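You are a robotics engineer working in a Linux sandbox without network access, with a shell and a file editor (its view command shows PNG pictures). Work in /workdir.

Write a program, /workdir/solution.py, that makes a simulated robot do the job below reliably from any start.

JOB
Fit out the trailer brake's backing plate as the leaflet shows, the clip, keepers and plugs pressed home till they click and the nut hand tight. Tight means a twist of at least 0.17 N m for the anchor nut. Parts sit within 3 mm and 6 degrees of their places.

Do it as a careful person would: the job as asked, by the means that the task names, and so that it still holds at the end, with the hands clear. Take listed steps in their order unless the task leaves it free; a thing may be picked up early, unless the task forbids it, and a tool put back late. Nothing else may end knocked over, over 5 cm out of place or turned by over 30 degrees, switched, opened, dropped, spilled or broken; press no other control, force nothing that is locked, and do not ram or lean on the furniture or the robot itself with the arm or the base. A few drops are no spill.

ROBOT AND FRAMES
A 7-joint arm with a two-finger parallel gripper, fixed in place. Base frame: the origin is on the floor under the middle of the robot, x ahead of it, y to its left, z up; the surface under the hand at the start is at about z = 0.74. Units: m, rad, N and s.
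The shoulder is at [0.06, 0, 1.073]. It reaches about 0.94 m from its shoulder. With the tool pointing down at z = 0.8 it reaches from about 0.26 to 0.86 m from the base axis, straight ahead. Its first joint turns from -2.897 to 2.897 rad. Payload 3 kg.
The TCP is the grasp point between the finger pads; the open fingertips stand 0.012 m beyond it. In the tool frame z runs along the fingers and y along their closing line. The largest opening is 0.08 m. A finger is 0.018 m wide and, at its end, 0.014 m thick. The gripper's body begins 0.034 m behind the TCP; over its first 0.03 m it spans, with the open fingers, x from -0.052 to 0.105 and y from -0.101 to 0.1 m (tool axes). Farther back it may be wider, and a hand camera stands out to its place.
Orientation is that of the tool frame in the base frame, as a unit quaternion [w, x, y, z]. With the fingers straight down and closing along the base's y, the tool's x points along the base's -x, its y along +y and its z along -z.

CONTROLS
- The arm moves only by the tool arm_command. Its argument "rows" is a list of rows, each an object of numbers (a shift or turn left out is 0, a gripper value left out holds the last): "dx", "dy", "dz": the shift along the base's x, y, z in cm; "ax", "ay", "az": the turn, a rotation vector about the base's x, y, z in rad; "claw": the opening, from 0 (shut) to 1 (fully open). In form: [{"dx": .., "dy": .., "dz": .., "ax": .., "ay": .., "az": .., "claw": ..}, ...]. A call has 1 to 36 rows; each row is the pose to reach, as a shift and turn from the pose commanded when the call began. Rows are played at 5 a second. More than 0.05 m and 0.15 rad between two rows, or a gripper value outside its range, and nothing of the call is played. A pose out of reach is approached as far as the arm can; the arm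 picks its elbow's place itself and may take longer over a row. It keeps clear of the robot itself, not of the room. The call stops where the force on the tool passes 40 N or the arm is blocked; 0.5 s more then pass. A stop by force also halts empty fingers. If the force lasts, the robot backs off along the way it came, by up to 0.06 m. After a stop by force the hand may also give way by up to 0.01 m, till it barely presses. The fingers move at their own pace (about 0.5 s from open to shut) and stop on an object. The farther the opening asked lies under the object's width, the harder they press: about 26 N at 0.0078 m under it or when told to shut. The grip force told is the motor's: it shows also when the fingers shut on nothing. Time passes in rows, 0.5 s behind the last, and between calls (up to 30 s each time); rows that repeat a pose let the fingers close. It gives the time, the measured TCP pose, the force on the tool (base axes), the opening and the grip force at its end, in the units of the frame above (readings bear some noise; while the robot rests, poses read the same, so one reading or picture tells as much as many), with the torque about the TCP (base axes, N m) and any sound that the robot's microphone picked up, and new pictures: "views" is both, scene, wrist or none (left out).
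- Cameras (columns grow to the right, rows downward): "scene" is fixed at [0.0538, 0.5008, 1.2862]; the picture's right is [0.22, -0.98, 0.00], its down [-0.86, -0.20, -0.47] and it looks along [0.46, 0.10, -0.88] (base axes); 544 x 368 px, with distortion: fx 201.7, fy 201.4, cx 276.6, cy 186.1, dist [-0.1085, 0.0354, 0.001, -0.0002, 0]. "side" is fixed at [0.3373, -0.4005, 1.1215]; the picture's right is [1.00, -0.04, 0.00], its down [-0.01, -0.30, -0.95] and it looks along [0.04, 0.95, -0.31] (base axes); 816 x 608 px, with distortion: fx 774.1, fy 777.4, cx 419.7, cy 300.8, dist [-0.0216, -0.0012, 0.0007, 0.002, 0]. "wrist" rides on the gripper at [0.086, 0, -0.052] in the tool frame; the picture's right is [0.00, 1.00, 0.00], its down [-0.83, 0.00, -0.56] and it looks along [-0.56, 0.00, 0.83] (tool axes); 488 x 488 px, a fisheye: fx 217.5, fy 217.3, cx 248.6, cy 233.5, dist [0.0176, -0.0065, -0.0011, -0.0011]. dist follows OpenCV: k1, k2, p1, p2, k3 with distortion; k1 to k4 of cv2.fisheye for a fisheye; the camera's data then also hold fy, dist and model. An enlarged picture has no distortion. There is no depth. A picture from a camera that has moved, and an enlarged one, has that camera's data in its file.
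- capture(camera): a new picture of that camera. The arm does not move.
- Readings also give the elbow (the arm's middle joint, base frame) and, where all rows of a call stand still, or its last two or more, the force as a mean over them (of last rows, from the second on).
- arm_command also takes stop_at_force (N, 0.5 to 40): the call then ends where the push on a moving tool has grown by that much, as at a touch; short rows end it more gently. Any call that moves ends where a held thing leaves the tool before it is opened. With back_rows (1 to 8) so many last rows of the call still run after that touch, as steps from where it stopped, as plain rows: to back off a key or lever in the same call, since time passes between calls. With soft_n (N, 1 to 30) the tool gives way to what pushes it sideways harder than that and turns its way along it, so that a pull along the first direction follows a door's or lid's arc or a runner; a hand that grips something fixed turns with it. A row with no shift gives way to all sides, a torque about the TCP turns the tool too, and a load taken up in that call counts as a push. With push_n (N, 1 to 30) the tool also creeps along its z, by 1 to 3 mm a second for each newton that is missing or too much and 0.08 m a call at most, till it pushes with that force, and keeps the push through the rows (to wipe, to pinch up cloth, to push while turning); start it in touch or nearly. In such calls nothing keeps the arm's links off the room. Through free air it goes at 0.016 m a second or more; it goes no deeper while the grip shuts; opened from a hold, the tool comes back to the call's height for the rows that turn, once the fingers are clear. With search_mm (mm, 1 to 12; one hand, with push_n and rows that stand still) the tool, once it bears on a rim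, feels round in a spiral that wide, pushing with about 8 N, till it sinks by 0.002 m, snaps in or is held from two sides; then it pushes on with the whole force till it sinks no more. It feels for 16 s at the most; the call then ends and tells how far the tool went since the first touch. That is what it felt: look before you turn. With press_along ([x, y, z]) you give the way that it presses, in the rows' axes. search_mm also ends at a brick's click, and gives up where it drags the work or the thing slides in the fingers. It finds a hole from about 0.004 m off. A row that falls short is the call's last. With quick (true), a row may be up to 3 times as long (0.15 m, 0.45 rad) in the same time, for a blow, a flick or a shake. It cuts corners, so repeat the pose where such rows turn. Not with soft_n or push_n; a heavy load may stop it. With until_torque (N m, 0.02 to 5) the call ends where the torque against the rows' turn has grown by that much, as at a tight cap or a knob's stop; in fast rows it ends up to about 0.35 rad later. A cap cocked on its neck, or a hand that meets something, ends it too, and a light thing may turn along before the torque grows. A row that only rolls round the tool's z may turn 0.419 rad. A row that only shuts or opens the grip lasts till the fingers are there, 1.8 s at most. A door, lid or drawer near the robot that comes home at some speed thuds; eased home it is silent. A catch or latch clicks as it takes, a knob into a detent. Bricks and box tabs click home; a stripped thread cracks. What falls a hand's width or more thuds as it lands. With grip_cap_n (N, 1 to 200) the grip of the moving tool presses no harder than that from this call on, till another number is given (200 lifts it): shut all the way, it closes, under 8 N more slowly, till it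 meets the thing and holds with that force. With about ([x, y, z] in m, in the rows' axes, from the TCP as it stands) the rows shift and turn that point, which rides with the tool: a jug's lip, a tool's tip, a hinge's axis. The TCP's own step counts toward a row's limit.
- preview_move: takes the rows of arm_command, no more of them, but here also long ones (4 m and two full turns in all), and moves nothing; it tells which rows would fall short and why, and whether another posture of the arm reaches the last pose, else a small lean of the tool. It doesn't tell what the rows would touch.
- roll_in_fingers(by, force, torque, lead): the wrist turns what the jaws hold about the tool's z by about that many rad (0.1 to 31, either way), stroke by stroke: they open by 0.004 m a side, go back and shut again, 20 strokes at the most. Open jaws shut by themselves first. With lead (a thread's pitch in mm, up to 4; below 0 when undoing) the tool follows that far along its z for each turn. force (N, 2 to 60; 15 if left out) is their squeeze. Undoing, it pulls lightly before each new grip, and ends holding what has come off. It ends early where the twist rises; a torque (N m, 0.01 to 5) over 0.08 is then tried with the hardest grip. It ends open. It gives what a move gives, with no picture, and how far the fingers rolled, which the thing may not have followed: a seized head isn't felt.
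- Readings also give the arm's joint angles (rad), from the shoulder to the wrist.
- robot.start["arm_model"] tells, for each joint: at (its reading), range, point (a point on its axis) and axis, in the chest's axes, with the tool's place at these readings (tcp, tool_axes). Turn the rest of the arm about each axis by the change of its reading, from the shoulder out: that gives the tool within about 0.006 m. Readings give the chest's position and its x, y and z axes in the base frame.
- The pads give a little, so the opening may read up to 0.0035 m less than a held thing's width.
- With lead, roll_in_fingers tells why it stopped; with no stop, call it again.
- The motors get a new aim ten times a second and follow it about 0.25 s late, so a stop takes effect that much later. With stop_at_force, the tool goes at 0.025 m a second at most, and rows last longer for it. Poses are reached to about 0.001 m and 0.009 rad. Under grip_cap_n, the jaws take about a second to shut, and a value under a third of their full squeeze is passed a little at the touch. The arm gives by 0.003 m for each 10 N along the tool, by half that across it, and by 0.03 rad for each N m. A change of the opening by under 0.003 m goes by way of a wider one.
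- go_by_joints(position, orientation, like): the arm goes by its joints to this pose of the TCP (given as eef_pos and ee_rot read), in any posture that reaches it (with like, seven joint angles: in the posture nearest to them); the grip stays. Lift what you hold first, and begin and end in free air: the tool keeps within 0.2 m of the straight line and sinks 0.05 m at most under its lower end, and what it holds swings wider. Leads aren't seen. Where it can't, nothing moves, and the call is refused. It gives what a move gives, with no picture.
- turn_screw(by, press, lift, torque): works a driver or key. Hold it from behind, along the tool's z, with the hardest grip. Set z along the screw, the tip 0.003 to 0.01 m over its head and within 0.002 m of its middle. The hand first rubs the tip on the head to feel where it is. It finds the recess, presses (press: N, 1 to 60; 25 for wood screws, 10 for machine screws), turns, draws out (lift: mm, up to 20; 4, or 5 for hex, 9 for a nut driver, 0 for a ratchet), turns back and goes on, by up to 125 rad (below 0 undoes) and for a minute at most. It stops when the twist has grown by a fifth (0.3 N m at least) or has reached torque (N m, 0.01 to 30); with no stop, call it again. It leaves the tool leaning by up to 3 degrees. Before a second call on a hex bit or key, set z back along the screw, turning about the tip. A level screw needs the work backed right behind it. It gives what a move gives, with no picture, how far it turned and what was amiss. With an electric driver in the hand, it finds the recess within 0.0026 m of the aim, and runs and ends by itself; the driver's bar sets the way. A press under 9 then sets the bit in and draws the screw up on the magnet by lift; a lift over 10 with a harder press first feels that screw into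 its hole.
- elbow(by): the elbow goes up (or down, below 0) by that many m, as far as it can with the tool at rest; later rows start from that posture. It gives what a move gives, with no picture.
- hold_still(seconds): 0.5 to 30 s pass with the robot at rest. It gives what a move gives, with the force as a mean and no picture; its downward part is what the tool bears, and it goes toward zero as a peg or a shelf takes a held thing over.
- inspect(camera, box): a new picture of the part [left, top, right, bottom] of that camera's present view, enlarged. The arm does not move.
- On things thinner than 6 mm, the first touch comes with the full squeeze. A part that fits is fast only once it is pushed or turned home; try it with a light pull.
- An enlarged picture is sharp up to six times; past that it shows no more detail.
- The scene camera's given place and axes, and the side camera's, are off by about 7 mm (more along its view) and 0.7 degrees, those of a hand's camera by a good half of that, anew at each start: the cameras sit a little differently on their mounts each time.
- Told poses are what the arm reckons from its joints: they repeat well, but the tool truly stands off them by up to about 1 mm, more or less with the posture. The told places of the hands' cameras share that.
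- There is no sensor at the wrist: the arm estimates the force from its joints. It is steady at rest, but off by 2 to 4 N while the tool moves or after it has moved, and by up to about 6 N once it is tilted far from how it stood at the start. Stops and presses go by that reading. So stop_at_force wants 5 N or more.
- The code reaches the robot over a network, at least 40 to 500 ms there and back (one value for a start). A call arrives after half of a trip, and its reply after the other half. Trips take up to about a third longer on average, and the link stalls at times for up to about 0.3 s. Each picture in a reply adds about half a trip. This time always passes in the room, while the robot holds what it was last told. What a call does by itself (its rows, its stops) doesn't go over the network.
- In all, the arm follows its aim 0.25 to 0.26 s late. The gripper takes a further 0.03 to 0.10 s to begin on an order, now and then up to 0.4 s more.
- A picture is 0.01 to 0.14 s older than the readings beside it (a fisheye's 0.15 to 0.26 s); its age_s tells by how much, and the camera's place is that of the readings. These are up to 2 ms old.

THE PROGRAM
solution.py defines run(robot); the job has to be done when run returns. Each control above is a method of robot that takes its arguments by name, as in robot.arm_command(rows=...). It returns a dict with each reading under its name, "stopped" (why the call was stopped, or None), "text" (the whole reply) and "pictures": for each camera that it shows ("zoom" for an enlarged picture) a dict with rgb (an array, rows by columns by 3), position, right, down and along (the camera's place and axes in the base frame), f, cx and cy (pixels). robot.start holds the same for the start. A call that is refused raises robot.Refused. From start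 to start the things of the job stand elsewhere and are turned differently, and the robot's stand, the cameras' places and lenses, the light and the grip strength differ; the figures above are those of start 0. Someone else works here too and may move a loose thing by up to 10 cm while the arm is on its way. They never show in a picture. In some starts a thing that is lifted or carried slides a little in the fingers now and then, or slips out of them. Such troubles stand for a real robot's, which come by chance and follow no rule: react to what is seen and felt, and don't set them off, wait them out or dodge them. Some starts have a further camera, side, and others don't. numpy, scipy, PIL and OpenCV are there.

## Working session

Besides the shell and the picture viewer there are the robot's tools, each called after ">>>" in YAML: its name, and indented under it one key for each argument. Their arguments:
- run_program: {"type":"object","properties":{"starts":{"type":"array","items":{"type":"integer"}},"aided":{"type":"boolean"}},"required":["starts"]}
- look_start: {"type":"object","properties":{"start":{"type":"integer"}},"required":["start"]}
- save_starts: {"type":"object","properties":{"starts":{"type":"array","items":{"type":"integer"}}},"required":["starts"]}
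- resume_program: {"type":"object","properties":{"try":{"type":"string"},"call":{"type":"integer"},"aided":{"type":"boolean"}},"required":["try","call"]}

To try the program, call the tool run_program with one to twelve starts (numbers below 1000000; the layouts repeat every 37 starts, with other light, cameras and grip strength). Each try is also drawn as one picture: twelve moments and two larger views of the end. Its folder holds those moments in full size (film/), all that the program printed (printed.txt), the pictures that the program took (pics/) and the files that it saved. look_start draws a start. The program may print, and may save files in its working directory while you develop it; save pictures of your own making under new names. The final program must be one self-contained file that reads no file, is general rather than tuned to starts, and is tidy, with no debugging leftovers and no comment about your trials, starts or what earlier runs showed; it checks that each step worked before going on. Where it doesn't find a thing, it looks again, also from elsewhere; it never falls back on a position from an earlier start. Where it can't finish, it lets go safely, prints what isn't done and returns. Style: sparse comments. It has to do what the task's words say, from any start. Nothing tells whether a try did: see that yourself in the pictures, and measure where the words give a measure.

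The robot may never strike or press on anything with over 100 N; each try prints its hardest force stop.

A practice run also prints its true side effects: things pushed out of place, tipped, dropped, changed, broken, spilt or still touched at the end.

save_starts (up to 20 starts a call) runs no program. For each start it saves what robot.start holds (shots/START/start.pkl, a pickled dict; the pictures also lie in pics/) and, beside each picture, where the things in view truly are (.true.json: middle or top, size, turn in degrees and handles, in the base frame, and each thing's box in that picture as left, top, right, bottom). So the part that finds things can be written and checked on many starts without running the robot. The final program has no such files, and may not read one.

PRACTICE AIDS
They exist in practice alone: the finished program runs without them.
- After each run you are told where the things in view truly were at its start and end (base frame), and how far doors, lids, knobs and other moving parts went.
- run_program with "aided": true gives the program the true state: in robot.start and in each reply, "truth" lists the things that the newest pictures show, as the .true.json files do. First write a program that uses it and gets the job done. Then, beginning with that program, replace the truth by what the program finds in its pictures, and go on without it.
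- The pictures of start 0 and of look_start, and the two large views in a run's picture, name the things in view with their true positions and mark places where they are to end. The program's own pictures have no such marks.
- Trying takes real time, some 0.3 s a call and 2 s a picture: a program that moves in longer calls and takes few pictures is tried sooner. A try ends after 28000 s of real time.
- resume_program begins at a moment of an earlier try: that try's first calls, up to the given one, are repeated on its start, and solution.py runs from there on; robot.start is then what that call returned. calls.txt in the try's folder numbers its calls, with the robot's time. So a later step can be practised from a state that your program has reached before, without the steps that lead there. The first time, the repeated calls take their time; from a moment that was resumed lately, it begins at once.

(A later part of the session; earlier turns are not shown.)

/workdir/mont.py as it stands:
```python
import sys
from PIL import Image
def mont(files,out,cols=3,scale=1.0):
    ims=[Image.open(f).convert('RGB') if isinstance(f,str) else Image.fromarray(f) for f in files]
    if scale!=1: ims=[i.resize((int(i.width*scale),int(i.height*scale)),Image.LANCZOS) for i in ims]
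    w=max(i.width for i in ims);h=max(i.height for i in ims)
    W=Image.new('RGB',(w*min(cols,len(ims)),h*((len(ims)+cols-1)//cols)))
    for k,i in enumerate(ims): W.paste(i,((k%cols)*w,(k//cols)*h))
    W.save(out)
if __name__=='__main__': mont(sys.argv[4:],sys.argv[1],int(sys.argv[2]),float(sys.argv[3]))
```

```bash
cd /workdir && cat src/a_geo.py
```

```text
"""Fits out the trailer brake's backing plate, guided by the wrist camera."""
import cv2
import numpy as np
from scipy import ndimage
from scipy.spatial.transform import Rotation

MM = 1e-3
X, Y, Z = np.eye(3)


# ---------------------------------------------------------------- poses

def rot(vec):
    return cv2.Rodrigues(np.asarray(vec, float))[0]


def rotvec(R):
    return Rotation.from_matrix(R).as_rotvec()


def pose(p=(0, 0, 0), R=None):
    T = np.eye(4)
    T[:3, 3] = p
    if R is not None:
        T[:3, :3] = R
    return T


def inv(T):
    return pose(-T[:3, :3].T @ T[:3, 3], T[:3, :3].T)


def apply(T, points):
    return np.asarray(points, float) @ T[:3, :3].T + T[:3, 3]


def shifted(T, by):
    return pose(T[:3, 3] + by, T[:3, :3])


def nudged(T, x):
    """T shifted by x[:3] and turned about its own origin by x[3:], in the outer axes."""
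    return pose(T[:3, 3] + x[:3], rot(x[3:]) @ T[:3, :3])


def difference(T, T0):
    return np.r_[T[:3, 3] - T0[:3, 3], rotvec(T[:3, :3] @ T0[:3, :3].T)]


def norm(v):
    return np.linalg.norm(v, axis=-1)


def unit(v):
    return v / np.maximum(norm(v), 1e-12)[..., None]


def heading(angle):
    return np.array([np.cos(angle), np.sin(angle), 0.0])


def bearing(v):
    return np.arctan2(v[1], v[0])


def wrap(angle):
    return (angle + np.pi) % (2 * np.pi) - np.pi


def angle_between(a, b):
    return np.arctan2(norm(np.cross(a, b)), np.dot(a, b))


def swing(a, b):
    """The shortest rotation that takes direction a to direction b."""
    axis = np.cross(a, b)
    if norm(axis) < 1e-9:
        axis = np.cross(a, X if abs(a[0]) < 0.9 else Y)
    return rot(unit(axis) * angle_between(a, b))


# ---------------------------------------------------------------- shapes

class Shape:
    """A mesh of quads with the edges that can show in a picture."""

    def __init__(self, pieces):
        verts, quads, edges, sides, lines = [], [], [], [], []
        nv = nq = 0
        for v, q, drawn in pieces:
            keep = norm(np.cross(v[q[:, 2]] - v[q[:, 0]], v[q[:, 3]] - v[q[:, 1]])) > 1e-14
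            q = q[keep]
            owners = {}
            for i, quad in enumerate(q.tolist()):
                for a, b in zip(quad, quad[1:] + quad[:1]):
                    owners.setdefault((min(a, b), max(a, b)), []).append(i)
            for (a, b), faces in owners.items():
                edges.append((a + nv, b + nv))
                sides.append((faces[0] + nq, faces[-1] + nq))
                lines.append(drawn(a, b))
            verts.append(v)
            quads.append(q + nv)
            nv, nq = nv + len(v), nq + len(q)
        self.verts, self.quads = np.vstack(verts), np.vstack(quads)
        self.edges, self.sides, self.lines = np.array(edges), np.array(sides), np.array(lines)
        corner = self.verts[self.quads]
        self.normals = unit(np.cross(corner[:, 2] - corner[:, 0], corner[:, 3] - corner[:, 1]))
        self.offsets = (self.normals * corner[:, 0]).sum(1)

    def facing(self, eye):
        return self.normals @ eye > self.offsets

    def cloud(self, gap):
        """Points spread over the surface, at most gap apart."""
        points = []
        for a, b, c, d in self.verts[self.quads]:
            s = np.linspace(0, 1, int(max(norm(b - a), norm(c - d)) / gap) + 2)[:, None, None]
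            t = np.linspace(0, 1, int(max(norm(d - a), norm(c - b)) / gap) + 2)[None, :, None]
            points.append(((a + s * (b - a)) * (1 - t) + (d + s * (c - d)) * t).reshape(-1, 3))
        points = np.vstack(points)
        return points[np.unique(np.round(points / (0.7 * gap)), axis=0, return_index=True)[1]]


def lathe(profile, at=(0, 0), n=32, arc=None, smooth=False):
    """A counter-clockwise (radius, height) outline in mm, turned about z; arc is in degrees."""
    profile = np.array(profile, float)
    m = len(profile)
    angles = np.radians(np.linspace(*(arc or (0, 360)), n + 1))[:n + bool(arc)]
    v = np.array([[at[0] + r * np.cos(a), at[1] + r * np.sin(a), z] for a in angles for r, z in profile])
    k = len(angles)
    q = [(i * m + j, (i + 1) % k * m + j, (i + 1) % k * m + (j + 1) % m, i * m + (j + 1) % m)
         for i in range(n) for j in range(m)]
    if arc:
        q += [(0, 1, 2, 3), (n * m + 3, n * m + 2, n * m + 1, n * m)]

    def drawn(a, b):
        if a // m != b // m:
            return not smooth
        return a // m in (0, n) if arc else n <= 6 and profile[a % m, 1] != profile[b % m, 1]
    return v * MM, np.array(q), drawn


def ring(inner, outer, low, high, **how):
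    return lathe([(inner, low), (outer, low), (outer, high), (inner, high)], **how)


def rod(radius, low, high, chamfer=0.0, **how):
    top = [(radius, high - chamfer), (radius - chamfer, high)] if chamfer else [(radius, high)]
    return lathe([(0, low), (radius, low)] + top + [(0, high)], **how)


def block(xs, ys, zs):
    v = np.array([(x, y, z) for x in sorted(xs) for y in sorted(ys) for z in sorted(zs)], float)
    q = [(0, 1, 3, 2), (4, 6, 7, 5), (0, 4, 5, 1), (2, 3, 7, 6), (0, 2, 6, 4), (1, 5, 7, 3)]
    return v * MM, np.array(q), lambda a, b: True


def moved(T, pieces):
    return [(apply(T, v), q, drawn) for v, q, drawn in pieces]


# ---------------------------------------------------------------- pictures and fitting

class View:
    """A wrist picture with the camera's told pose."""

    def __init__(self, picture):
        self.rgb = np.asarray(picture["rgb"])
        axes = np.array([picture["right"], picture["down"], picture["along"]], float).T
        self.told = pose(picture["position"], Rotation.from_matrix(axes).as_matrix())
        self.focal = np.array([picture["f"], picture.get("fy", picture["f"])])
        self.centre = np.array([picture["cx"], picture["cy"]], float)
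        self.dist = np.array(picture["dist"][:4]) if picture.get("model") == "fisheye" else None
        self.size = np.array(self.rgb.shape[1::-1])
        self.cam = self.told
        self.blockers = []
        self.blurred = {}

    def pixels(self, c):
        """Pixel places of points given in the camera's frame."""
        if self.dist is None:
            return c[..., :2] / np.maximum(c[..., 2:], 1e-4) * self.focal + self.centre
        r = norm(c[..., :2])
        a = np.arctan2(r, c[..., 2])
        bent = a * (1 + a ** 2 * np.polyval(self.dist[::-1], np.minimum(a, 1.3) ** 2))
        return c[..., :2] * (bent / np.maximum(r, 1e-9))[..., None] * self.focal + self.centre

    def project(self, points):
        return self.pixels(apply(inv(self.cam), points))

    def rays(self, px):
        m = (np.asarray(px, float) - self.centre) / self.focal
        if self.dist is not None:
            bent = np.maximum(norm(m), 1e-9)
            a = bent
            for _ in range(5):
                a = bent / (1 + a ** 2 * np.polyval(self.dist[::-1], np.minimum(a, 1.3) ** 2))
            m = m * (np.tan(np.minimum(a, 1.4)) / bent)[..., None]
        return unit(np.concatenate([m, np.ones_like(m[..., :1])], -1)) @ self.cam[:3, :3].T

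    def on_level(self, px, z):
        d = self.rays(px)
        return self.cam[:3, 3] + d * ((z - self.cam[2, 3]) / np.minimum(d[..., 2:], -1e-3))

    def inside(self, px, margin=3):
        return ((px > margin) & (px < self.size - 1 - margin)).all(-1)

    def tones(self, blur):
        if blur not in self.blurred:
            self.blurred[blur] = np.log(cv2.GaussianBlur(self.rgb.astype(np.float32), (0, 0), blur) + 14)
        return self.blurred[blur]


def sample(image, px):
    px = px.astype(np.float32)
    return cv2.remap(image, px[..., 0], px[..., 1], cv2.INTER_LINEAR, borderMode=cv2.BORDER_REPLICATE)


def hidden(points, shape, T, slack=0.5 * MM):
    """Which points the shape at T hides from an eye at the origin."""
    front = shape.facing(inv(T)[:3, 3])
    corners = apply(T, shape.verts)[shape.quads[front]]
    ahead = corners[..., 2].max(1) > 2 * MM
    corners, normals = corners[ahead], shape.normals[front][ahead] @ T[:3, :3].T
    flat = corners[..., :2] / np.maximum(corners[..., 2:], 1 * MM)
    p = points[:, :2] / np.maximum(points[:, 2:], 1 * MM)
    low, high = flat.min(1), flat.max(1)
    i, j = np.nonzero((p[:, :1] > low[:, 0]) & (p[:, :1] < high[:, 0])
                      & (p[:, 1:] > low[:, 1]) & (p[:, 1:] < high[:, 1]))
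    spoke = flat[j] - p[i, None]
    onward = np.roll(spoke, -1, 1)
    within = (spoke[..., 0] * onward[..., 1] - spoke[..., 1] * onward[..., 0] <= 1e-14).all(1)
    behind = ((corners[j, 0] - points[i]) * normals[j]).sum(1) > 0.2 * slack
    result = np.zeros(len(points), bool)
    result[i[within & behind]] = True
    return result


def outline(view, shape, T, spacing):
    """Visible points on the shape's edges, in its own frame: edge numbers and fractions."""
    C = inv(view.cam) @ T
    front = shape.facing(inv(C)[:3, 3])[shape.sides]
    index = np.nonzero((front[:, 0] != front[:, 1]) | (shape.lines & front[:, 0]))[0]
    ends = apply(C, shape.verts)[shape.edges[index]]
    px = view.pixels(ends)
    length = np.minimum(norm(px[:, 1] - px[:, 0]), 1500) * (ends[..., 2].min(1) > 5 * MM)
    total = np.cumsum(length)
    marks = np.arange(spacing / 2, total[-1], spacing)
    k = np.searchsorted(total, marks)
    t = 1 - (total[k] - marks) / length[k]
    points = ends[k, 0] + t[:, None] * (ends[k, 1] - ends[k, 0])
    keep = np.nonzero(view.inside(view.pixels(points)))[0]
    for other, place in [(shape, T)] + view.blockers:
        keep = keep[~hidden(points[keep], other, inv(view.cam) @ place)]
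    return index[k[keep]], t[keep]


def edge_points(shape, index, t):
    a, b = shape.verts[shape.edges[index, 0]], shape.verts[shape.edges[index, 1]]
    return a + t[:, None] * (b - a), unit(b - a)


def edge_pixels(view, T, points, tangents):
    px = view.project(apply(T, points))
    along = unit(view.project(apply(T, points + 0.1 * MM * tangents)) - px)
    return px, along[:, ::-1] * [-1, 1]


def contrast(view, px, normal, steps, blur):
    """The strength of the picture's edges across each normal, at the given offsets."""
    image = view.tones(blur)
    spots = px[:, None] + normal[:, None] * steps[None, :, None]
    across, along = normal[:, None] * blur, normal[:, None, ::-1] * [-1, 1] * blur
    rise = sum(sample(image, spots + across + s * along) - sample(image, spots - across + s * along)
               for s in (-1.5, 0, 1.5)) / 3
    drift = sample(image, spots + along) - sample(image, spots - along)
    grey = rise.mean(-1, keepdims=True)
    strength = np.sqrt(grey[..., 0] ** 2 + 3 * ((rise - grey) ** 2).sum(-1))
    return np.maximum(strength - 0.7 * np.abs(drift.mean(-1)), 0)


def match_edges(view, px, normal, reach):
    """For each point, the offset to the likeliest edge within reach, and its weight."""
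    blur = 0.8 if reach <= 5 else 1.3 if reach <= 12 else 2.2
    steps = np.arange(-reach, reach + 0.01, blur * 0.625)
    s = contrast(view, px, normal, steps, blur)
    mid = s[:, 1:-1]
    worth = mid / (mid + 0.08) * ((mid >= s[:, :-2]) & (mid >= s[:, 2:]))
    k = (worth * np.exp(-0.8 * (steps[1:-1] / reach) ** 2)).argmax(1)
    rows = np.arange(len(px))
    left, top, right = s[rows, k], s[rows, k + 1], s[rows, k + 2]
    between = np.clip(0.5 * (right - left) / np.maximum(2 * top - left - right, 1e-6), -0.5, 0.5)
    return steps[k + 1] + between * (steps[1] - steps[0]), worth[rows, k] ** 2


def edge_terms(view, shape, T, reach, spacing=4.0, with_camera=False):
    """Edge offsets in pixels, their weights, and how they change with the pose (and camera)."""
    points, tangents = edge_points(shape, *outline(view, shape, T, spacing))
    if len(points) < 4:
        return np.zeros(0), np.zeros(0), np.zeros((0, 12 if with_camera else 6))
    px, normal = edge_pixels(view, T, points, tangents)
    offset, weight = match_edges(view, px, normal, reach)
    tiny = 1e-5 * np.eye(6)
    frames = [inv(view.cam) @ nudged(T, e) for e in tiny]
    if with_camera:
        frames += [inv(view.cam @ nudged(np.eye(4), e)) @ T for e in tiny]
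    slopes = [((view.pixels(apply(C, points)) - px) * normal).sum(1) / 1e-5 for C in frames]
    return offset, weight, np.array(slopes).T


def robust_step(terms, reach, strayed, sigma):
    offset, weight, J = (np.concatenate(t) for t in zip(*terms))
    firmness = 1 / np.asarray(sigma, float) ** 2
    step = np.zeros(J.shape[1])
    for k in range(5):
        w = 0.25 * weight / (1 + ((offset - J @ step) / (0.3 * reach)) ** 2) ** (1 + k // 3)
        w /= max(1.0, reach / 4) ** 2
        step = np.linalg.solve((J.T * w) @ J + np.diag(firmness), J.T @ (w * offset) - firmness * strayed)
    return step


def refine(views, shape, T, reaches, sigma, prior=None, spacing=4.0):
    """The pose near T that lays the shape's edges on the pictures' edges."""
    prior = T if prior is None else prior
    for reach in reaches:
        terms = [edge_terms(v, shape, T, reach, spacing) for v in views]
        T = nudged(T, robust_step(terms, reach, difference(T, prior), sigma))
    return T


def support(view, shape, T, slack=1.5):
    """The share of the shape's visible edges that the picture shows, and their number."""
    points, tangents = edge_points(shape, *outline(view, shape, T, 3.0))
    if len(points) < 8:
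        return 0.0, 0
    px, normal = edge_pixels(view, T, points, tangents)
    steps = np.arange(-12, 13) * 0.25 * slack
    s = contrast(view, px, normal, steps, 1.0)
    near = s[:, 8:17].max(1)
    lift = np.maximum(near - 0.6 * np.minimum(s[:, :3].mean(1), s[:, -3:].mean(1)), 0)
    peaked = np.minimum(near / np.maximum(s.max(1), 1e-6), 1) ** 2
    return float((peaked * lift ** 2 / (lift ** 2 + 0.04 ** 2)).mean()), len(points)


def silhouette(view, shape, T, scale=1.0):
    """The mask of the pixels that the shape covers."""
    C = inv(view.cam) @ T
    corners = apply(C, shape.verts)[shape.quads[shape.facing(inv(C)[:3, 3])]]
    corners = corners[corners[..., 2].min(1) > 2 * MM]
    px = np.clip((view.pixels(corners) + 0.5) * scale - 0.5, -4000, 4000)
    mask = np.zeros((view.size[::-1] * scale).astype(int), np.uint8)
    for quad in np.round(px * 8).astype(np.int32):
        cv2.fillConvexPoly(mask, quad, 1, shift=3)
    return mask > 0
```

```bash
cd /workdir && cat src/b_models.py src/c_arm.py src/d_see.py dev.py
```

```text
# ---------------------------------------------------------------- the brake
# Plate frame, in mm: origin in the middle of the plate's face, y toward its TOP mark.

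TABLE_TO_PLATE = 20.7 * MM
TABLE, BOARD = -TABLE_TO_PLATE, -11.7 * MM
BOARD_X, BOARD_Y = (-0.399, 0.399), (-0.179, 0.147)
HOLD_PINS = [(-98.6, 0.0), (98.6, 0.0)]
SHOE_PINS = [(-62.0, 79.4), (62.0, 79.4)]
SOCKETS = [(50.6, 35.4), (59.7, -16.0)]
GUIDES = [(-38.4, -26.9), (-59.6, -41.7)]
LEVER_PIN, POST, STUD, CRADLE = (-15.5, 57.95), (0.0, -60.0), (0.0, 101.8), (0.0, -103.5)


def cradle(x, y, z):
    pieces = []
    for side in (-1, 1):
        xs = (x + 4.9 * side, x + 11 * side)
        pieces.append(block(xs, (y - 11.7, y + 11.7), (z, z + 11)))
        for end in (-1, 1):
            pieces.append(block(xs, (y + 7.8 * end, y + 11.7 * end), (z + 11, z + 20)))
            pieces.append(block(xs, (y + 10.4 * end, y + 11.7 * end), (z + 20, z + 24.4)))
    return pieces


def plate_pieces():
    pieces = [ring(35.6, 131.7, -0.1, 0, n=40), ring(131.7, 134.8, -3, 5.5, n=40),
              rod(16.1, 0, 22.2, at=STUD), rod(6.25, 22.2, 52.6, 1.2, at=STUD, n=24),
              rod(4.55, 0, 24.1, 1.2, at=LEVER_PIN, n=24)]
    for at in HOLD_PINS:
        pieces += [rod(9.05, 0, 18.5, at=at, n=24), rod(3.15, 18.5, 58.2, 0.85, at=at, n=16)]
    for at in SHOE_PINS:
        pieces += [rod(9.05, 0, 18.5, at=at, n=24), rod(5.0, 18.5, 30.2, 1.2, at=at, n=24)]
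    pieces += [ring(6.3, 10.9, 0, 7.8, at=at) for at in SOCKETS]
    pieces += [lathe([(0, 0), (2.95, 0), (2.95, 10), (1.1, 14), (0, 14)], at=at, n=12) for at in GUIDES]
    return pieces + cradle(*CRADLE, 0)


def holder_pieces():
    """The wooden rests and pegs of the kit's board."""
    low, high = BOARD / MM, BOARD / MM + 8
    pieces = cradle(301, -143, low) + [block((168, 182), (-157, -99), (low, high))]
    for x in (172.5, 221):
        pieces += [ring(6.3, 10.9, low, high, at=(x, -55), n=16), rod(3.3, low, low + 10, at=(x, 55), n=8),
                   block((x - 5.5, x + 5.5), (95, 131), (low, high))]
    return pieces


def coil(inner, outer, height, bend):
    h, c = height / 2, bend
    right = [(outer - c, -h), (outer - 0.3 * c, 0.3 * c - h), (outer, c - h),
             (outer, h - c), (outer - 0.3 * c, h - 0.3 * c), (outer - c, h)]
    return [lathe(right + [(inner + outer - r, z) for r, z in right[::-1]], smooth=True)]


def cap(outer, inner, height, depth):
    h = height / 2
    return [lathe([(inner, -h), (outer, -h), (outer, h), (0, h), (0, depth - h), (inner, depth - h)])]


def shoe(side, lining):
    def arc(a, b):
        return (a, b) if side > 0 else (180 - b, 180 - a)
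    pin = side > 0
    return [ring(84.8, 118.2, 18.5, 21.6, arc=arc(-64.9, 78), n=28),
            ring(118.2, 120.3, 0, 39.8, arc=arc(-63.3, 70.1), n=28),
            ring(120.3, 125.2, 0.8, 39, arc=arc(*lining), n=28),
            ring(3.73, 3.74, 18.5, 21.62, at=HOLD_PINS[pin], n=16),
            ring(5.62, 5.63, 18.5, 21.62, at=SHOE_PINS[pin], n=16)]


PLATE = Shape(plate_pieces())
PLATE_ROUGHLY = Shape([ring(35.6, 35.7, -0.1, 0, n=40), ring(134.7, 134.8, 5.4, 5.5, n=40)]
                      + [ring(6.3, 6.4, 7.7, 7.8, at=at) for at in SOCKETS])
HOLDERS = Shape(holder_pieces())
SHAPES = {name: Shape(pieces) for name, pieces in {
    "lever": [ring(50.9, 68.9, 0, 8, arc=(112, 263), n=24), ring(5.1, 11, 0, 8, at=LEVER_PIN),
              rod(12, 0, 8, at=POST), rod(5.05, 8, 51, 1.2, at=POST, n=24)],
    "green spring": coil(5.8, 10.9, 12.2, 2.4),
    "magnet": [lathe([(5.6, -10), (24.9, -10), (24.9, 9), (23, 10), (18.8, 10), (11.05, 10), (6.8, 10),
                      (5.6, 8.8)], n=48)],
    "clip": cap(9.0, 5.8, 13.6, 10.8),
    "brown shoe": shoe(-1, (-40, 56.1)),
    "grey shoe": shoe(1, (-58, 66.2)),
    "plug": [lathe([(0, -9.5), (5, -9.5), (5.75, -8.7), (5.75, -2.45), (10.95, -2.45), (10.95, 7.5), (9, 9.5),
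                    (0, 9.5)])],
    "adjuster": [lathe([(0, -39.8), (6.2, -39.8), (7, -39), (7, -2.9), (13.7, -2.9), (13.7, 2.9), (7, 2.9),
                        (7, 39), (6.2, 39.8), (0, 39.8)])],
    "seat": [ring(3.7, 10.95, -2.7, 2.7)],
    "red spring": coil(4.0, 8.45, 21.6, 1.9),
    "keeper": cap(10.95, 3.9, 10.8, 8.5),
    "washer": [ring(6.85, 21.95, -1.6, 1.6, n=48)],
    "nut": [ring(6.5, 11.1, -6, 6), ring(12.7, 12.75, -5, 5, n=6)],
}.items()}


# ---------------------------------------------------------------- the hand, in the tool frame

CAMERA_PITCH = np.arctan2(0.5626, 0.8267)
CAMERA_MOUNT = pose((0.0865, 0, -0.052), rot(-CAMERA_PITCH * Y) @ rot(np.pi / 2 * Z))
FINGERTIP = 12 * MM
FULLY_OPEN = 0.08
PALM = [block((-19, 19), (-101, 101), (-50, -34)), block((-27, 27), (-101, 101), (-108, -50))]


def finger_pieces(side, gap):
    y = gap / 2 / MM
    return [block((-9, 9), (side * y, side * (y + 14)), (-5.5, 12)),
            block((-10, 10), (side * (y + 8), side * (y + 20)), (-13, -5.5)),
            block((-10.5, 10.5), (side * (y + 12), side * (y + 26)), (-34, -13))]


def hand_shape(gap):
    """What of the hand can stand in the wrist camera's view."""
    return Shape(finger_pieces(1, gap - 1.5 * MM) + finger_pieces(-1, gap - 1.5 * MM) + PALM)


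FINGER_POINTS = Shape(finger_pieces(1, 0)).cloud(3 * MM)
BODY_POINTS = Shape(PALM + [block((-52, -27), (-25, 25), (-80, -44)), block((-45, 45), (-50, 50), (-200, -108)),
                            block((27, 70), (-6, 6), (-105, -64))]
                    + moved(CAMERA_MOUNT, [block((-13, 13), (-10, 13), (-26, 0))])).cloud(7 * MM)


# ---------------------------------------------------------------- the arm

UPPER_ARM, FOREARM, FOREARM_KINK, WRIST_OFFSET, HAND_LENGTH = 0.3266, 0.3928, 0.211, 0.088, 0.207
STRAIGHT_DOWN = np.diag([-1.0, 1.0, -1.0])


def attitude(yaw, lean=(0, 0, 0)):
    """Fingers down with the camera looking toward yaw, then turned by the rotation vector lean."""
    return rot(lean) @ rot(yaw * Z) @ STRAIGHT_DOWN


def yaw_and_lean(R):
    upright = swing(-Z, R[:, 2])
    return bearing(-(upright.T @ R)[:, 0]), rotvec(upright)


class Arm:
    """Moves the tool to absolute poses, in the frame of the wrist camera's told places."""

    def __init__(self, robot):
        self.robot = robot
        start = robot.start
        model = start["arm_model"]
        self.shoulder = np.array(start["chest position"]) + model["point"][1]
        self.roll_range = model["range"][6]
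        self.offsets = []
        self.mount_error = np.eye(4)
        self.claw = start["opening"]
        self.sounds = []
        self.read(start)
        self.aim = self.at

    def read(self, reply):
        w, x, y, z = reply["ee_rot"]
        self.told = pose(reply["eef_pos"], Rotation.from_quat([x, y, z, w]).as_matrix())
        self.at = nudged(self.told, np.mean(self.offsets[-12:], 0)) if self.offsets else self.told
        self.force = np.array(reply["force"], float)
        self.opening = reply["opening"]
        self.roll = reply["joint angles"][6]
        self.stopped = reply["stopped"]
        self.sounds += [line for line in reply["text"].splitlines() if line.startswith(("sound", "heard"))]
        return reply

    def posture(self, T):
        """Spare reach (m), wrist bend and roll (rad) of the elbow-up posture for a tool pose."""
        axis = T[:3, 2]
        hub = T[:3, 3] - HAND_LENGTH * axis - self.shoulder
        forearm = unit(hub * [1, 1, 0]) - 0.4 * Z
        for _ in range(6):
            out = unit(forearm - (forearm @ axis) * axis)
            wrist = hub - WRIST_OFFSET * out
            span = norm(wrist)
            inner = np.arccos(np.clip((span ** 2 + FOREARM ** 2 - UPPER_ARM ** 2) / (2 * span * FOREARM), -1, 1))
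            pitch = np.arcsin(wrist[2] / span) - inner - FOREARM_KINK
            forearm = np.cos(pitch) * unit(wrist * [1, 1, 0]) + np.sin(pitch) * Z
        middle = np.mean(self.roll_range)
        roll = middle + wrap(np.arctan2(np.cross(out, -T[:3, 0]) @ axis, -out @ T[:3, 0]) - middle)
        ahead = np.cross(Z, wrist) @ np.cross(forearm, axis) > -0.3 * norm(np.cross(Z, wrist)) * norm(
            np.cross(forearm, axis))
        return UPPER_ARM + FOREARM - span, angle_between(forearm, axis) * (1 if ahead else -1), roll

    def reaches(self, T, spare=0.004, slack=0.12):
        left, bend, roll = self.posture(T)
        return (spare < left < 0.46 and bend > 0.3
                and self.roll_range[0] + slack < roll < self.roll_range[1] - slack)

    def roll_from(self, T, roll):
        """The tool's yaw counted from the arm's plane, unwrapped like the given roll."""
        return roll + wrap(bearing(T[:3, 3] - self.shoulder) - yaw_and_lean(T[:3, :3])[0] - roll)

    def between(self, A, B, roll_a):
        """A function of 0..1 that leads from pose A to B without winding the wrist past its stops."""
        a, b = self.roll_from(A, roll_a), self.roll_from(B, self.posture(B)[2])
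        if norm(rotvec(B[:3, :3] @ A[:3, :3].T)) < 0.2:
            b = a + wrap(b - a)
        lean_a, lean_b = yaw_and_lean(A[:3, :3])[1], yaw_and_lean(B[:3, :3])[1]
        yaw_a, yaw_b = bearing(A[:3, 3] - self.shoulder) - a, bearing(B[:3, 3] - self.shoulder) - b

        def at(t):
            return pose(A[:3, 3] + t * (B[:3, 3] - A[:3, 3]),
                        attitude(yaw_a + t * (yaw_b - yaw_a), lean_a + t * (lean_b - lean_a)))
        return at, abs(yaw_b - yaw_a) + norm(lean_b - lean_a)

    def route(self, waypoints, step=0.045, turn=0.135):
        poses, A, roll = [], self.aim, self.roll
        for B in waypoints:
            at, angle = self.between(A, B, roll)
            n = max(1, int(np.ceil(max(norm(B[:3, 3] - A[:3, 3]) / step, angle / turn))))
            marks = np.arange(1, n + 1) / n if n < 3 else np.r_[(np.arange(n) + 0.5) / n, 1]
            poses += [at(t) for t in marks]
            A, roll = B, self.posture(B)[2]
        return poses

    def play(self, poses, claw=None, touching=False, **options):
        """Runs through the poses, one a row. True if nothing stopped the arm."""
        if claw is not None:
            self.claw = float(np.clip(claw, 0, FULLY_OPEN))
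        while poses:
            chunk = []
            for T in poses[:36]:
                d = difference(T, self.aim)
                if chunk and norm(d[3:]) > 2.9:
                    break
                chunk.append(dict(zip(("dx", "dy", "dz", "ax", "ay", "az"), (d * [100, 100, 100, 1, 1, 1]).tolist()),
                                  claw=self.claw / FULLY_OPEN))
            last, poses = poses[len(chunk) - 1], poses[len(chunk):]
            self.read(self.robot.arm_command(rows=chunk, **options))
            astray = not touching and norm(self.at[:3, 3] - last[:3, 3]) > 0.012
            self.aim = self.at if self.stopped or astray else last
            if self.stopped or astray:
                return False
        return True

    def go(self, *waypoints, step=0.045, turn=0.135, rest=0, **options):
        return self.play(self.route(waypoints, step, turn) + [waypoints[-1]] * rest, **options)

    def grip(self, width, **options):
        return self.play([self.aim] * 2, claw=width, touching=True, **options)

    def wait(self, seconds=0.5):
        self.read(self.robot.hold_still(seconds=seconds))

    def camera(self, T=None):
        return (self.at if T is None else T) @ CAMERA_MOUNT @ self.mount_error

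    def picture(self, points=None, margin=0.0):
        """A wrist picture: the whole view, or enlarged round the given points."""
        if points is None:
            view = View(self.robot.capture(camera="wrist")["pictures"]["wrist"])
        else:
            lens = View(self.robot.start["pictures"]["wrist"])
            local = apply(inv(self.camera()), np.reshape(points, (-1, 3)))
            px = lens.pixels(local)
            pad = max(lens.focal[0] * margin / norm(local).mean(), 4)
            middle = np.clip((px.min(0) + px.max(0)) / 2, 60, lens.size - 60)
            half = np.clip(np.ptp(px, axis=0) / 2 + pad, 36, 170)
            box = np.r_[np.maximum(middle - half, 20), np.minimum(middle + half, lens.size - 20)]
            view = View(self.robot.inspect(camera="wrist", box=box.tolist())["pictures"]["zoom"])
        self.at = view.tool = view.told @ inv(CAMERA_MOUNT)
        self.offsets.append(difference(self.at, self.told))
        view.cam = view.told @ self.mount_error
        view.blockers = [(hand_shape(self.opening), view.tool)]
        return view


# ---------------------------------------------------------------- finding the plate

def blue_centre(view, level):
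    """Where the blue disc in the plate's middle lies on the given level, and which way its label is."""
    tones = view.tones(0.8)
    blue = ((tones[..., 2] - tones[..., 0] > 0.42) & (tones[..., 2] - tones[..., 1] > 0.2)).astype(np.uint8)
    count, labels = cv2.connectedComponents(cv2.morphologyEx(blue, cv2.MORPH_OPEN, np.ones((3, 3))))
    best = None
    for k in range(1, count):
        px = np.argwhere(labels == k)[:, ::-1]
        if len(px) < 60 or not view.inside(px, 2).all():
            continue
        flat = view.on_level(px, level)[:, :2].astype(np.float32)
        centre, radius = cv2.minEnclosingCircle(flat)
        filled = cv2.contourArea(cv2.convexHull(flat * 1000)) * MM ** 2 / (np.pi * radius ** 2)
        error = abs(np.log(radius / 0.0355)) + abs(filled - 0.85)
        if error < 0.4 and (best is None or error < best[0]):
            best = error, np.r_[centre, level], radius
    if best is None:
        return None
    _, centre, radius = best
    around = np.array([heading(a) for a in np.radians(np.arange(0, 360, 4))])
    px = view.project(centre + radius * np.linspace(0.55, 0.85, 6)[:, None, None] * around)
    red = sample(tones, px)[..., 0].mean(0)
    white = np.maximum(red - np.median(red) - 0.15, 0)
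    return (centre, bearing(white @ around)) if white.any() else None


def fit_plate_and_mount(views, T, mount_error, stages):
    """Fits the plate's pose and the error of the camera's mounting together."""
    prior = T
    sigma = np.r_[0.02, 0.02, 0.001, 0.0005, 0.0005, 0.2, [0.006] * 3, [0.007] * 3]
    for shape, reach in stages:
        for view in views:
            view.cam = view.told @ mount_error
        terms = [edge_terms(view, shape, T, reach, with_camera=True) for view in views]
        step = robust_step(terms, reach, np.r_[difference(T, prior), difference(mount_error, np.eye(4))], sigma)
        T, mount_error = nudged(T, step[:6]), mount_error @ nudged(np.eye(4), step[6:])
    for view in views:
        view.cam = view.told @ mount_error
    return T, mount_error
import sys,glob,pickle,json,types,os
import numpy as np, cv2
from mont import mont
def source():
    return ''.join(open(f).read() for f in sorted(glob.glob('/workdir/src/*.py')))
def load():
    m=types.ModuleType('sol'); sys.modules['sol']=m
    for f in sorted(glob.glob('/workdir/src/*.py')): exec(compile(open(f).read(),f,'exec'),m.__dict__)
    return m
S=load()
def overlay(view,items,scale=1,spacing=4):
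    im=cv2.resize(view.rgb,None,fx=scale,fy=scale,interpolation=cv2.INTER_CUBIC).copy()
    cols=[(255,0,255),(0,255,255),(255,255,0),(0,255,0)]
    for n,(shape,T) in enumerate(items):
        i,t=S.outline(view,shape,T,spacing)
        if len(i)==0: continue
        p,_=S.edge_points(shape,i,t)
        for u in view.project(S.apply(T,p)):
            x,y=np.round((u+.5)*scale-.5).astype(int)
            im[max(y,0):y+1,max(x,0):x+1]=cols[n%4]
    return im
def ortho(view,T,half,res,z=0):
    n=int(2*half/res); g=(np.arange(n)-n/2)*res
    P=np.stack(np.broadcast_arrays(g[None,:],-g[:,None],z),-1)
    return S.sample(view.rgb,view.project(S.apply(T,P)))
def grid(im,half,res,step):
    im=im.copy(); n=im.shape[0]
    for v in np.arange(-int(half/step)*step,half,step):
        k=int(round(n/2+v/res))
        if 0<=k<n:
            im[::4,k]=(255,255,0); im[k,::4]=(255,255,0)
            cv2.putText(im,'%d'%round(v*1000),(k+1,10),0,0.33,(255,255,255)); cv2.putText(im,'%d'%round(-v*1000),(0,k-2),0,0.33,(255,255,255))
    return im
def tri(views,pxs):
    A=np.zeros((3,3));b=np.zeros(3)
    for v,p in zip(views,pxs):
        d=v.rays(np.array(p,float)); M=np.eye(3)-np.outer(d,d); A+=M; b+=M@v.cam[:3,3]
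    return np.linalg.solve(A,b)
from PIL import Image
def pics(run,pat='*'):
    out=[]
    for f in sorted(glob.glob(f'{run}/pics/{pat}.png')):
        p=json.load(open(f[:-3]+'json')); p['rgb']=np.array(Image.open(f).convert('RGB')); p['name']=os.path.basename(f)[:-4]; out.append(p)
    return out
_a=np.arctan2(0.5626,0.8267)
MOUNT=S.pose([0.0865,0,-0.052],np.array([[0,1,0],[-np.cos(_a),0,-np.sin(_a)],[-np.sin(_a),0,np.cos(_a)]]).T)
```

>>> run_program:
  starts: [0,1,3,7]

```text
start 0: the program ran to its end; ended at 36 s after 24 calls; force stops 0; side effects: none; picture: runs/008_start0/film.png
truly, at the start (base frame, m): curved magnet lever middle [0.223, 0.65, 0.782], turned -45.0 degrees; short green spring middle [-0.006, 0.66, 0.755], turned 115.0 degrees; round brake magnet middle [0.012, 0.583, 0.759], turned 9.0 degrees; brown lined brake shoe middle [0.113, 0.782, 0.769], turned 50.0 degrees; grey lined brake shoe middle [0.548, 0.292, 0.769], turned -45.0 degrees; star wheel adjuster middle [0.508, 0.125, 0.763], turned 130.0 degrees; spring seat middle [0.518, 0.443, 0.76], turned -45.0 degrees; red hold down spring middle [0.301, 0.233, 0.751], turned 19.0 degrees; spring seat middle [0.552, 0.41, 0.76], turned -45.0 degrees; red hold down spring middle [0.438, 0.337, 0.76], turned 140.0 degrees; wide anchor washer middle [0.354, 0.276, 0.759], turned -45.0 degrees; white magnet clip middle [0.071, 0.443, 0.747], turned 149.0 degrees; gold spring keeper middle [0.626, 0.226, 0.754], turned 73.0 degrees; rubber blanking plug middle [0.589, 0.451, 0.751], turned -47.0 degrees; gold spring keeper middle [0.675, 0.492, 0.746], turned 53.0 degrees; rubber blanking plug middle [0.601, 0.167, 0.751], turned 43.0 degrees
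truly, at the end (base frame, m): curved magnet lever middle [0.223, 0.65, 0.782], turned -45.0 degrees; short green spring middle [-0.006, 0.66, 0.755], turned 115.0 degrees; round brake magnet middle [0.012, 0.583, 0.759], turned 9.0 degrees; brown lined brake shoe middle [0.113, 0.782, 0.769], turned 50.0 degrees; grey lined brake shoe middle [0.548, 0.292, 0.769], turned -45.0 degrees; star wheel adjuster middle [0.508, 0.125, 0.763], turned 130.0 degrees; spring seat middle [0.518, 0.443, 0.76], turned -45.0 degrees; red hold down spring middle [0.301, 0.233, 0.751], turned 19.0 degrees; spring seat middle [0.552, 0.41, 0.76], turned -45.0 degrees; red hold down spring middle [0.438, 0.337, 0.76], turned 140.0 degrees; wide anchor washer middle [0.354, 0.276, 0.759], turned -45.0 degrees; white magnet clip middle [0.071, 0.443, 0.747], turned 149.0 degrees; gold spring keeper middle [0.626, 0.226, 0.754], turned 73.0 degrees; rubber blanking plug middle [0.589, 0.451, 0.751], turned -47.0 degrees; gold spring keeper middle [0.675, 0.492, 0.746], turned 53.0 degrees; rubber blanking plug middle [0.601, 0.167, 0.751], turned 43.0 degrees

start 1: the program ran to its end; ended at 34 s after 24 calls; force stops 0; side effects: none; picture: runs/008_start1/film.png
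truly, at the start (base frame, m): curved magnet lever middle [0.506, 0.509, 0.782], turned -45.0 degrees; short green spring middle [0.598, 0.577, 0.746], turned -60.0 degrees; round brake magnet middle [0.38, 0.315, 0.759], turned 145.0 degrees; brown lined brake shoe middle [0.33, 0.614, 0.768], turned -16.0 degrees; grey lined brake shoe middle [0.908, 0.111, 0.769], turned 97.0 degrees; star wheel adjuster middle [0.753, -0.043, 0.763], turned -132.0 degrees; spring seat middle [0.801, 0.302, 0.76], turned -45.0 degrees; red hold down spring middle [0.676, 0.107, 0.76], turned -1.0 degrees; spring seat middle [0.834, 0.269, 0.76], turned -45.0 degrees; red hold down spring middle [0.701, 0.142, 0.76], turned -155.0 degrees; wide anchor washer middle [0.636, 0.134, 0.759], turned -45.0 degrees; white magnet clip middle [0.554, 0.165, 0.756], turned -141.0 degrees; gold spring keeper middle [0.839, -0.028, 0.745], turned -18.0 degrees; rubber blanking plug middle [0.521, 0.136, 0.749], turned -107.0 degrees; gold spring keeper middle [0.762, 0.214, 0.754], turned -157.0 degrees; rubber blanking plug middle [0.739, 0.045, 0.758], turned -25.0 degrees
truly, at the end (base frame, m): curved magnet lever middle [0.506, 0.509, 0.782], turned -45.0 degrees; short green spring middle [0.598, 0.577, 0.746], turned -60.0 degrees; round brake magnet middle [0.38, 0.315, 0.759], turned 145.0 degrees; brown lined brake shoe middle [0.33, 0.614, 0.768], turned -16.0 degrees; grey lined brake shoe middle [0.908, 0.111, 0.769], turned 97.0 degrees; star wheel adjuster middle [0.753, -0.043, 0.763], turned -132.0 degrees; spring seat middle [0.801, 0.302, 0.76], turned -45.0 degrees; red hold down spring middle [0.676, 0.107, 0.76], turned -1.0 degrees; spring seat middle [0.834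, 0.269, 0.76], turned -45.0 degrees; red hold down spring middle [0.701, 0.142, 0.76], turned -155.0 degrees; wide anchor washer middle [0.636, 0.134, 0.759], turned -45.0 degrees; white magnet clip middle [0.554, 0.165, 0.756], turned -141.0 degrees; gold spring keeper middle [0.839, -0.028, 0.745], turned -18.0 degrees; rubber blanking plug middle [0.521, 0.136, 0.749], turned -107.0 degrees; gold spring keeper middle [0.762, 0.214, 0.754], turned -157.0 degrees; rubber blanking plug middle [0.739, 0.045, 0.758], turned -25.0 degrees

start 3: the program crashed; ended at 0 s after 1 calls; force stops 0; side effects: none; picture: runs/008_start3/film.png
truly, at the start (base frame, m): curved magnet lever middle [0.4, 0.473, 0.782], turned -45.0 degrees; short green spring middle [0.471, 0.54, 0.755], turned 43.0 degrees; round brake magnet middle [0.24, 0.331, 0.759], turned -152.0 degrees; brown lined brake shoe middle [0.251, 0.615, 0.766], turned -128.0 degrees; grey lined brake shoe middle [0.725, 0.115, 0.769], turned -45.0 degrees; star wheel adjuster middle [0.624, -0.046, 0.763], turned -160.0 degrees; spring seat middle [0.695, 0.267, 0.76], turned -45.0 degrees; red hold down spring middle [0.549, 0.009, 0.76], turned -133.0 degrees; spring seat middle [0.728, 0.233, 0.76], turned -45.0 degrees; red hold down spring middle [0.576, 0.486, 0.751], turned -63.0 degrees; wide anchor washer middle [0.53, 0.099, 0.759], turned -45.0 degrees; white magnet clip middle [0.169, 0.354, 0.747], turned -20.0 degrees; gold spring keeper middle [0.473, 0.083, 0.754], turned -147.0 degrees; rubber blanking plug middle [0.684, 0.363, 0.749], turned -175.0 degrees; gold spring keeper middle [0.778, 0.004, 0.746], turned 173.0 degrees; rubber blanking plug middle [0.383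, 0.12, 0.749], turned -13.0 degrees
truly, at the end (base frame, m): curved magnet lever middle [0.4, 0.473, 0.782], turned -45.0 degrees; short green spring middle [0.471, 0.54, 0.755], turned 43.0 degrees; round brake magnet middle [0.24, 0.331, 0.759], turned -152.0 degrees; brown lined brake shoe middle [0.251, 0.615, 0.766], turned -128.0 degrees; grey lined brake shoe middle [0.725, 0.115, 0.769], turned -45.0 degrees; star wheel adjuster middle [0.624, -0.046, 0.763], turned -160.0 degrees; spring seat middle [0.695, 0.267, 0.76], turned -45.0 degrees; red hold down spring middle [0.549, 0.009, 0.76], turned -133.0 degrees; spring seat middle [0.728, 0.233, 0.76], turned -45.0 degrees; red hold down spring middle [0.576, 0.486, 0.751], turned -63.0 degrees; wide anchor washer middle [0.53, 0.099, 0.759], turned -45.0 degrees; white magnet clip middle [0.169, 0.354, 0.747], turned -20.0 degrees; gold spring keeper middle [0.473, 0.083, 0.754], turned -147.0 degrees; rubber blanking plug middle [0.684, 0.363, 0.749], turned -175.0 degrees; gold spring keeper middle [0.778, 0.004, 0.746], turned 173.0 degrees; rubber blanking plug middle [0.383, 0.12, 0.749], turned -13.0 degrees
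Traceback (most recent call last):
  File "solution.py", line 8, in run
    arm.go(over); v=arm.picture(); out['over']=v
    ~~~~~~^^^^^^
  File "/workdir/src/c_arm.py", line 117, in go
    return self.play(self.route(waypoints, step, turn) + [waypoints[-1]] * rest, **options)
           ~~~~~~~~~^^^^^^^^^^^^^^^^^^^^^^^^^^^^^^^^^^^^^^^^^^^^^^^^^^^^^^^^^^^^^^^^^^^^^^^
  File "/workdir/src/c_arm.py", line 109, in play
    self.read(self.robot.arm_command(rows=chunk, **options))
              ~~~~~~~~~~~~~~~~~~~~~~^^^^^^^^^^^^^^^^^^^^^^^
Refused: 1.0025 is not a number from 0 to 1

start 7: the program ran to its end; ended at 42 s after 24 calls; force stops 0; side effects: none; picture: runs/008_start7/film.png
truly, at the start (base frame, m): curved magnet lever middle [0.364, 0.65, 0.782], turned -45.0 degrees; short green spring middle [0.37, 0.346, 0.755], turned -107.0 degrees; round brake magnet middle [0.12, 0.558, 0.756], turned 54.0 degrees; brown lined brake shoe middle [0.254, 0.746, 0.769], turned -41.0 degrees; grey lined brake shoe middle [0.69, 0.292, 0.769], turned -45.0 degrees; star wheel adjuster middle [0.576, 0.173, 0.767], turned -45.0 degrees; spring seat middle [0.66, 0.443, 0.76], turned -45.0 degrees; red hold down spring middle [0.528, 0.124, 0.751], turned -82.0 degrees; spring seat middle [0.693, 0.41, 0.76], turned -45.0 degrees; red hold down spring middle [0.778, 0.257, 0.76], turned 21.0 degrees; wide anchor washer middle [0.495, 0.276, 0.759], turned -45.0 degrees; white magnet clip middle [0.148, 0.64, 0.756], turned 14.0 degrees; gold spring keeper middle [0.614, 0.354, 0.754], turned -83.0 degrees; rubber blanking plug middle [0.575, 0.086, 0.751], turned 130.0 degrees; gold spring keeper middle [0.723, 0.182, 0.754], turned -153.0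 degrees; rubber blanking plug middle [0.441, 0.204, 0.749], turned 147.0 degrees
truly, at the end (base frame, m): curved magnet lever middle [0.364, 0.65, 0.782], turned -45.0 degrees; short green spring middle [0.37, 0.346, 0.755], turned -107.0 degrees; round brake magnet middle [0.12, 0.558, 0.756], turned 54.0 degrees; brown lined brake shoe middle [0.254, 0.746, 0.769], turned -41.0 degrees; grey lined brake shoe middle [0.69, 0.292, 0.769], turned -45.0 degrees; star wheel adjuster middle [0.576, 0.173, 0.767], turned -45.0 degrees; spring seat middle [0.66, 0.443, 0.76], turned -45.0 degrees; red hold down spring middle [0.528, 0.124, 0.751], turned -82.0 degrees; spring seat middle [0.693, 0.41, 0.76], turned -45.0 degrees; red hold down spring middle [0.778, 0.257, 0.76], turned 21.0 degrees; wide anchor washer middle [0.495, 0.276, 0.759], turned -45.0 degrees; white magnet clip middle [0.148, 0.64, 0.756], turned 14.0 degrees; gold spring keeper middle [0.614, 0.354, 0.754], turned -83.0 degrees; rubber blanking plug middle [0.575, 0.086, 0.751], turned 130.0 degrees; gold spring keeper middle [0.723, 0.182, 0.754], turned -153.0 degrees; rubber blanking plug middle [0.441, 0.204, 0.749], turned 147.0 degrees
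```

```bash
cd /workdir && sed -i 's/self.claw = start\["opening"\]/self.claw = FULLY_OPEN/' src/c_arm.py && for s in 0 1 7; do cat runs/008_start$s/log.txt; done; ls -la --time-style=full-iso runs/008_start*/log.pkl; cat runs/008_start0/calls.txt | cut -c1-150 | head -8
```

```text
[0.31469738 0.48632261 0.758     ] 44.55318034200832
True None [0.259 0.63  1.517] 1.538 [-0.5 -0.3 -0.3  1.1  1.4  2.3]
True None [0.365 0.386 0.681] 0.677 [-0.7 -0.9  0.2 -1.5 -1.1  0.9]
True None [ 0.155  1.149 -0.272] -0.211 [-0.8 -0.7  0.2 -1.3  1.5 -0.5]
True None [ 0.241  0.89  -1.504] -1.478 [-0.2 -0.5 -0.2  3.1  1.5  2.5]
True None [ 0.334  0.35  -1.994] -1.986 [-0.7 -0.5 -0.4  3.7 -2.   3.9]
True None [ 0.297  0.677 -3.205] -3.152 [-0.1 -0.5 -0.4  4.2 -1.5  0.6]
True None 0 [ 0.181  0.367 -2.847] -2.585 [-0.3 -0.9 -0.3  2.  -1.3 -0.2]
True None -0.6 [ 0.31   0.217 -0.721] -1.991 [-0.4 -1.5 -0.2  5.6 -4.7  4.9]
True None -0.6 [ 0.386  0.174 -0.476] -1.763 [-0.6 -0.9 -0.5 -0.2 -6.3  3.7]
True None -0.6 [ 0.414  0.158 -0.529] -1.728 [-0.6 -1.  -0.9  3.2 -1.4  5.1]
True None -0.6 [ 0.364  0.187 -0.486] -1.756 [-0.8 -0.6 -0.2  5.1 -2.7  1.8]
[0.60728925 0.33950436 0.758     ] 44.48448746680581
True None [0.164 0.777 1.515] 1.424 [ 1.  -1.9 -1.7 -1.3  0.4  2.2]
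True None [0.271 0.474 0.628] 0.588 [ 2.3 -0.5 -1.5 -2.3  2.6 -1.9]
True None [ 0.06   1.363 -0.304] -0.295 [ 0.4 -0.9 -1.9  0.3  0.1  0.1]
True None [ 0.149  1.001 -1.503] -1.436 [ 0.   0.  -1.6  0.5 -0.8  2.9]
True None [ 0.244  0.425 -2.106] -2.025 [ 0.1 -0.7 -1.8  3.7 -2.6  2.6]
True None [ 0.203  0.789 -3.204] -3.046 [-0.4 -1.6 -2.1  1.1  0.8  0.2]
True None -0.6 [ 0.292  0.219 -0.958] -2.079 [ 0.2 -1.8 -1.7 -3.2 -0.1 -3.5]
True None -0.6 [ 0.315  0.215 -0.672] -2.019 [ 0.2 -1.1 -2.3 -3.7 -2.7  3.9]
True None -0.6 [ 0.306  0.218 -0.746] -2.014 [ 0.3 -1.4 -2.   0.6 -4.1 -2.1]
True None 0 [ 0.222  0.302 -2.819] -2.698 [ 0.1 -1.3 -2.2 -0.7  3.9 -1.2]
True None 0 [ 0.109  0.504 -2.887] -2.789 [-0.2 -1.5 -2.9  1.1 -2.9  3.9]
[0.46877372 0.4858523  0.758     ] 45.05921992040564
True None [0.173 0.761 1.515] 1.356 [-0.6 -0.9  0.2  1.9 -2.2  0.5]
True None [0.28  0.464 0.633] 0.555 [-0.2 -1.1  0.2 -0.1  2.  -1.2]
True None [ 0.069  1.338 -0.3  ] -0.339 [-0.8 -1.3  0.1  2.7  3.3 -6.3]
True None [ 0.157  0.988 -1.503] -1.471 [-0.4 -1.4 -0.1 -0.2 -3.4 -1.8]
True None [ 0.253  0.416 -2.096] -2.073 [-0.5 -1.2  0.1  1.8  0.4 -2. ]
True None [ 0.212  0.776 -3.204] -3.103 [ 0.  -0.7  0.3  0.4 -2.6 -1.4]
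True None 0 [ 0.171  0.384 -2.853] -2.63 [-0.9 -0.8 -0.3 -0.7 -1.8 -0.5]
True None -0.6 [ 0.29   0.215 -1.051] -2.154 [-1.  -1.1 -0.7  0.6 -3.7 -1.3]
True None -0.6 [ 0.312  0.216 -0.698] -2.03 [-0.4 -1.2  0.   2.3  2.9  1.7]
True None -0.6 [ 0.303  0.219 -0.786] -2.091 [-0.3 -1.   0.1 -2.3 -0.3 -0.8]
True None 0 [ 0.216  0.311 -2.824] -2.897 [-1.1 -1.3 -0.1  0.7 -0.6 -1.3]
-rw-r--r-- 1 agent agent 8582422 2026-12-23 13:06:32.869525784 +0000 runs/008_start0/log.pkl
-rw-r--r-- 1 agent agent 8582422 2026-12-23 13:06:33.968851260 +0000 runs/008_start1/log.pkl
-rw-r--r-- 1 agent agent 8582422 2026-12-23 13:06:35.867573229 +0000 runs/008_start7/log.pkl
1 2.4 s arm_command
2 2.6 s capture
3 6.0 s arm_command
4 6.2 s inspect
5 9.4 s arm_command
6 9.6 s inspect
7 12.8 s arm_command
8 13.0 s inspect
```

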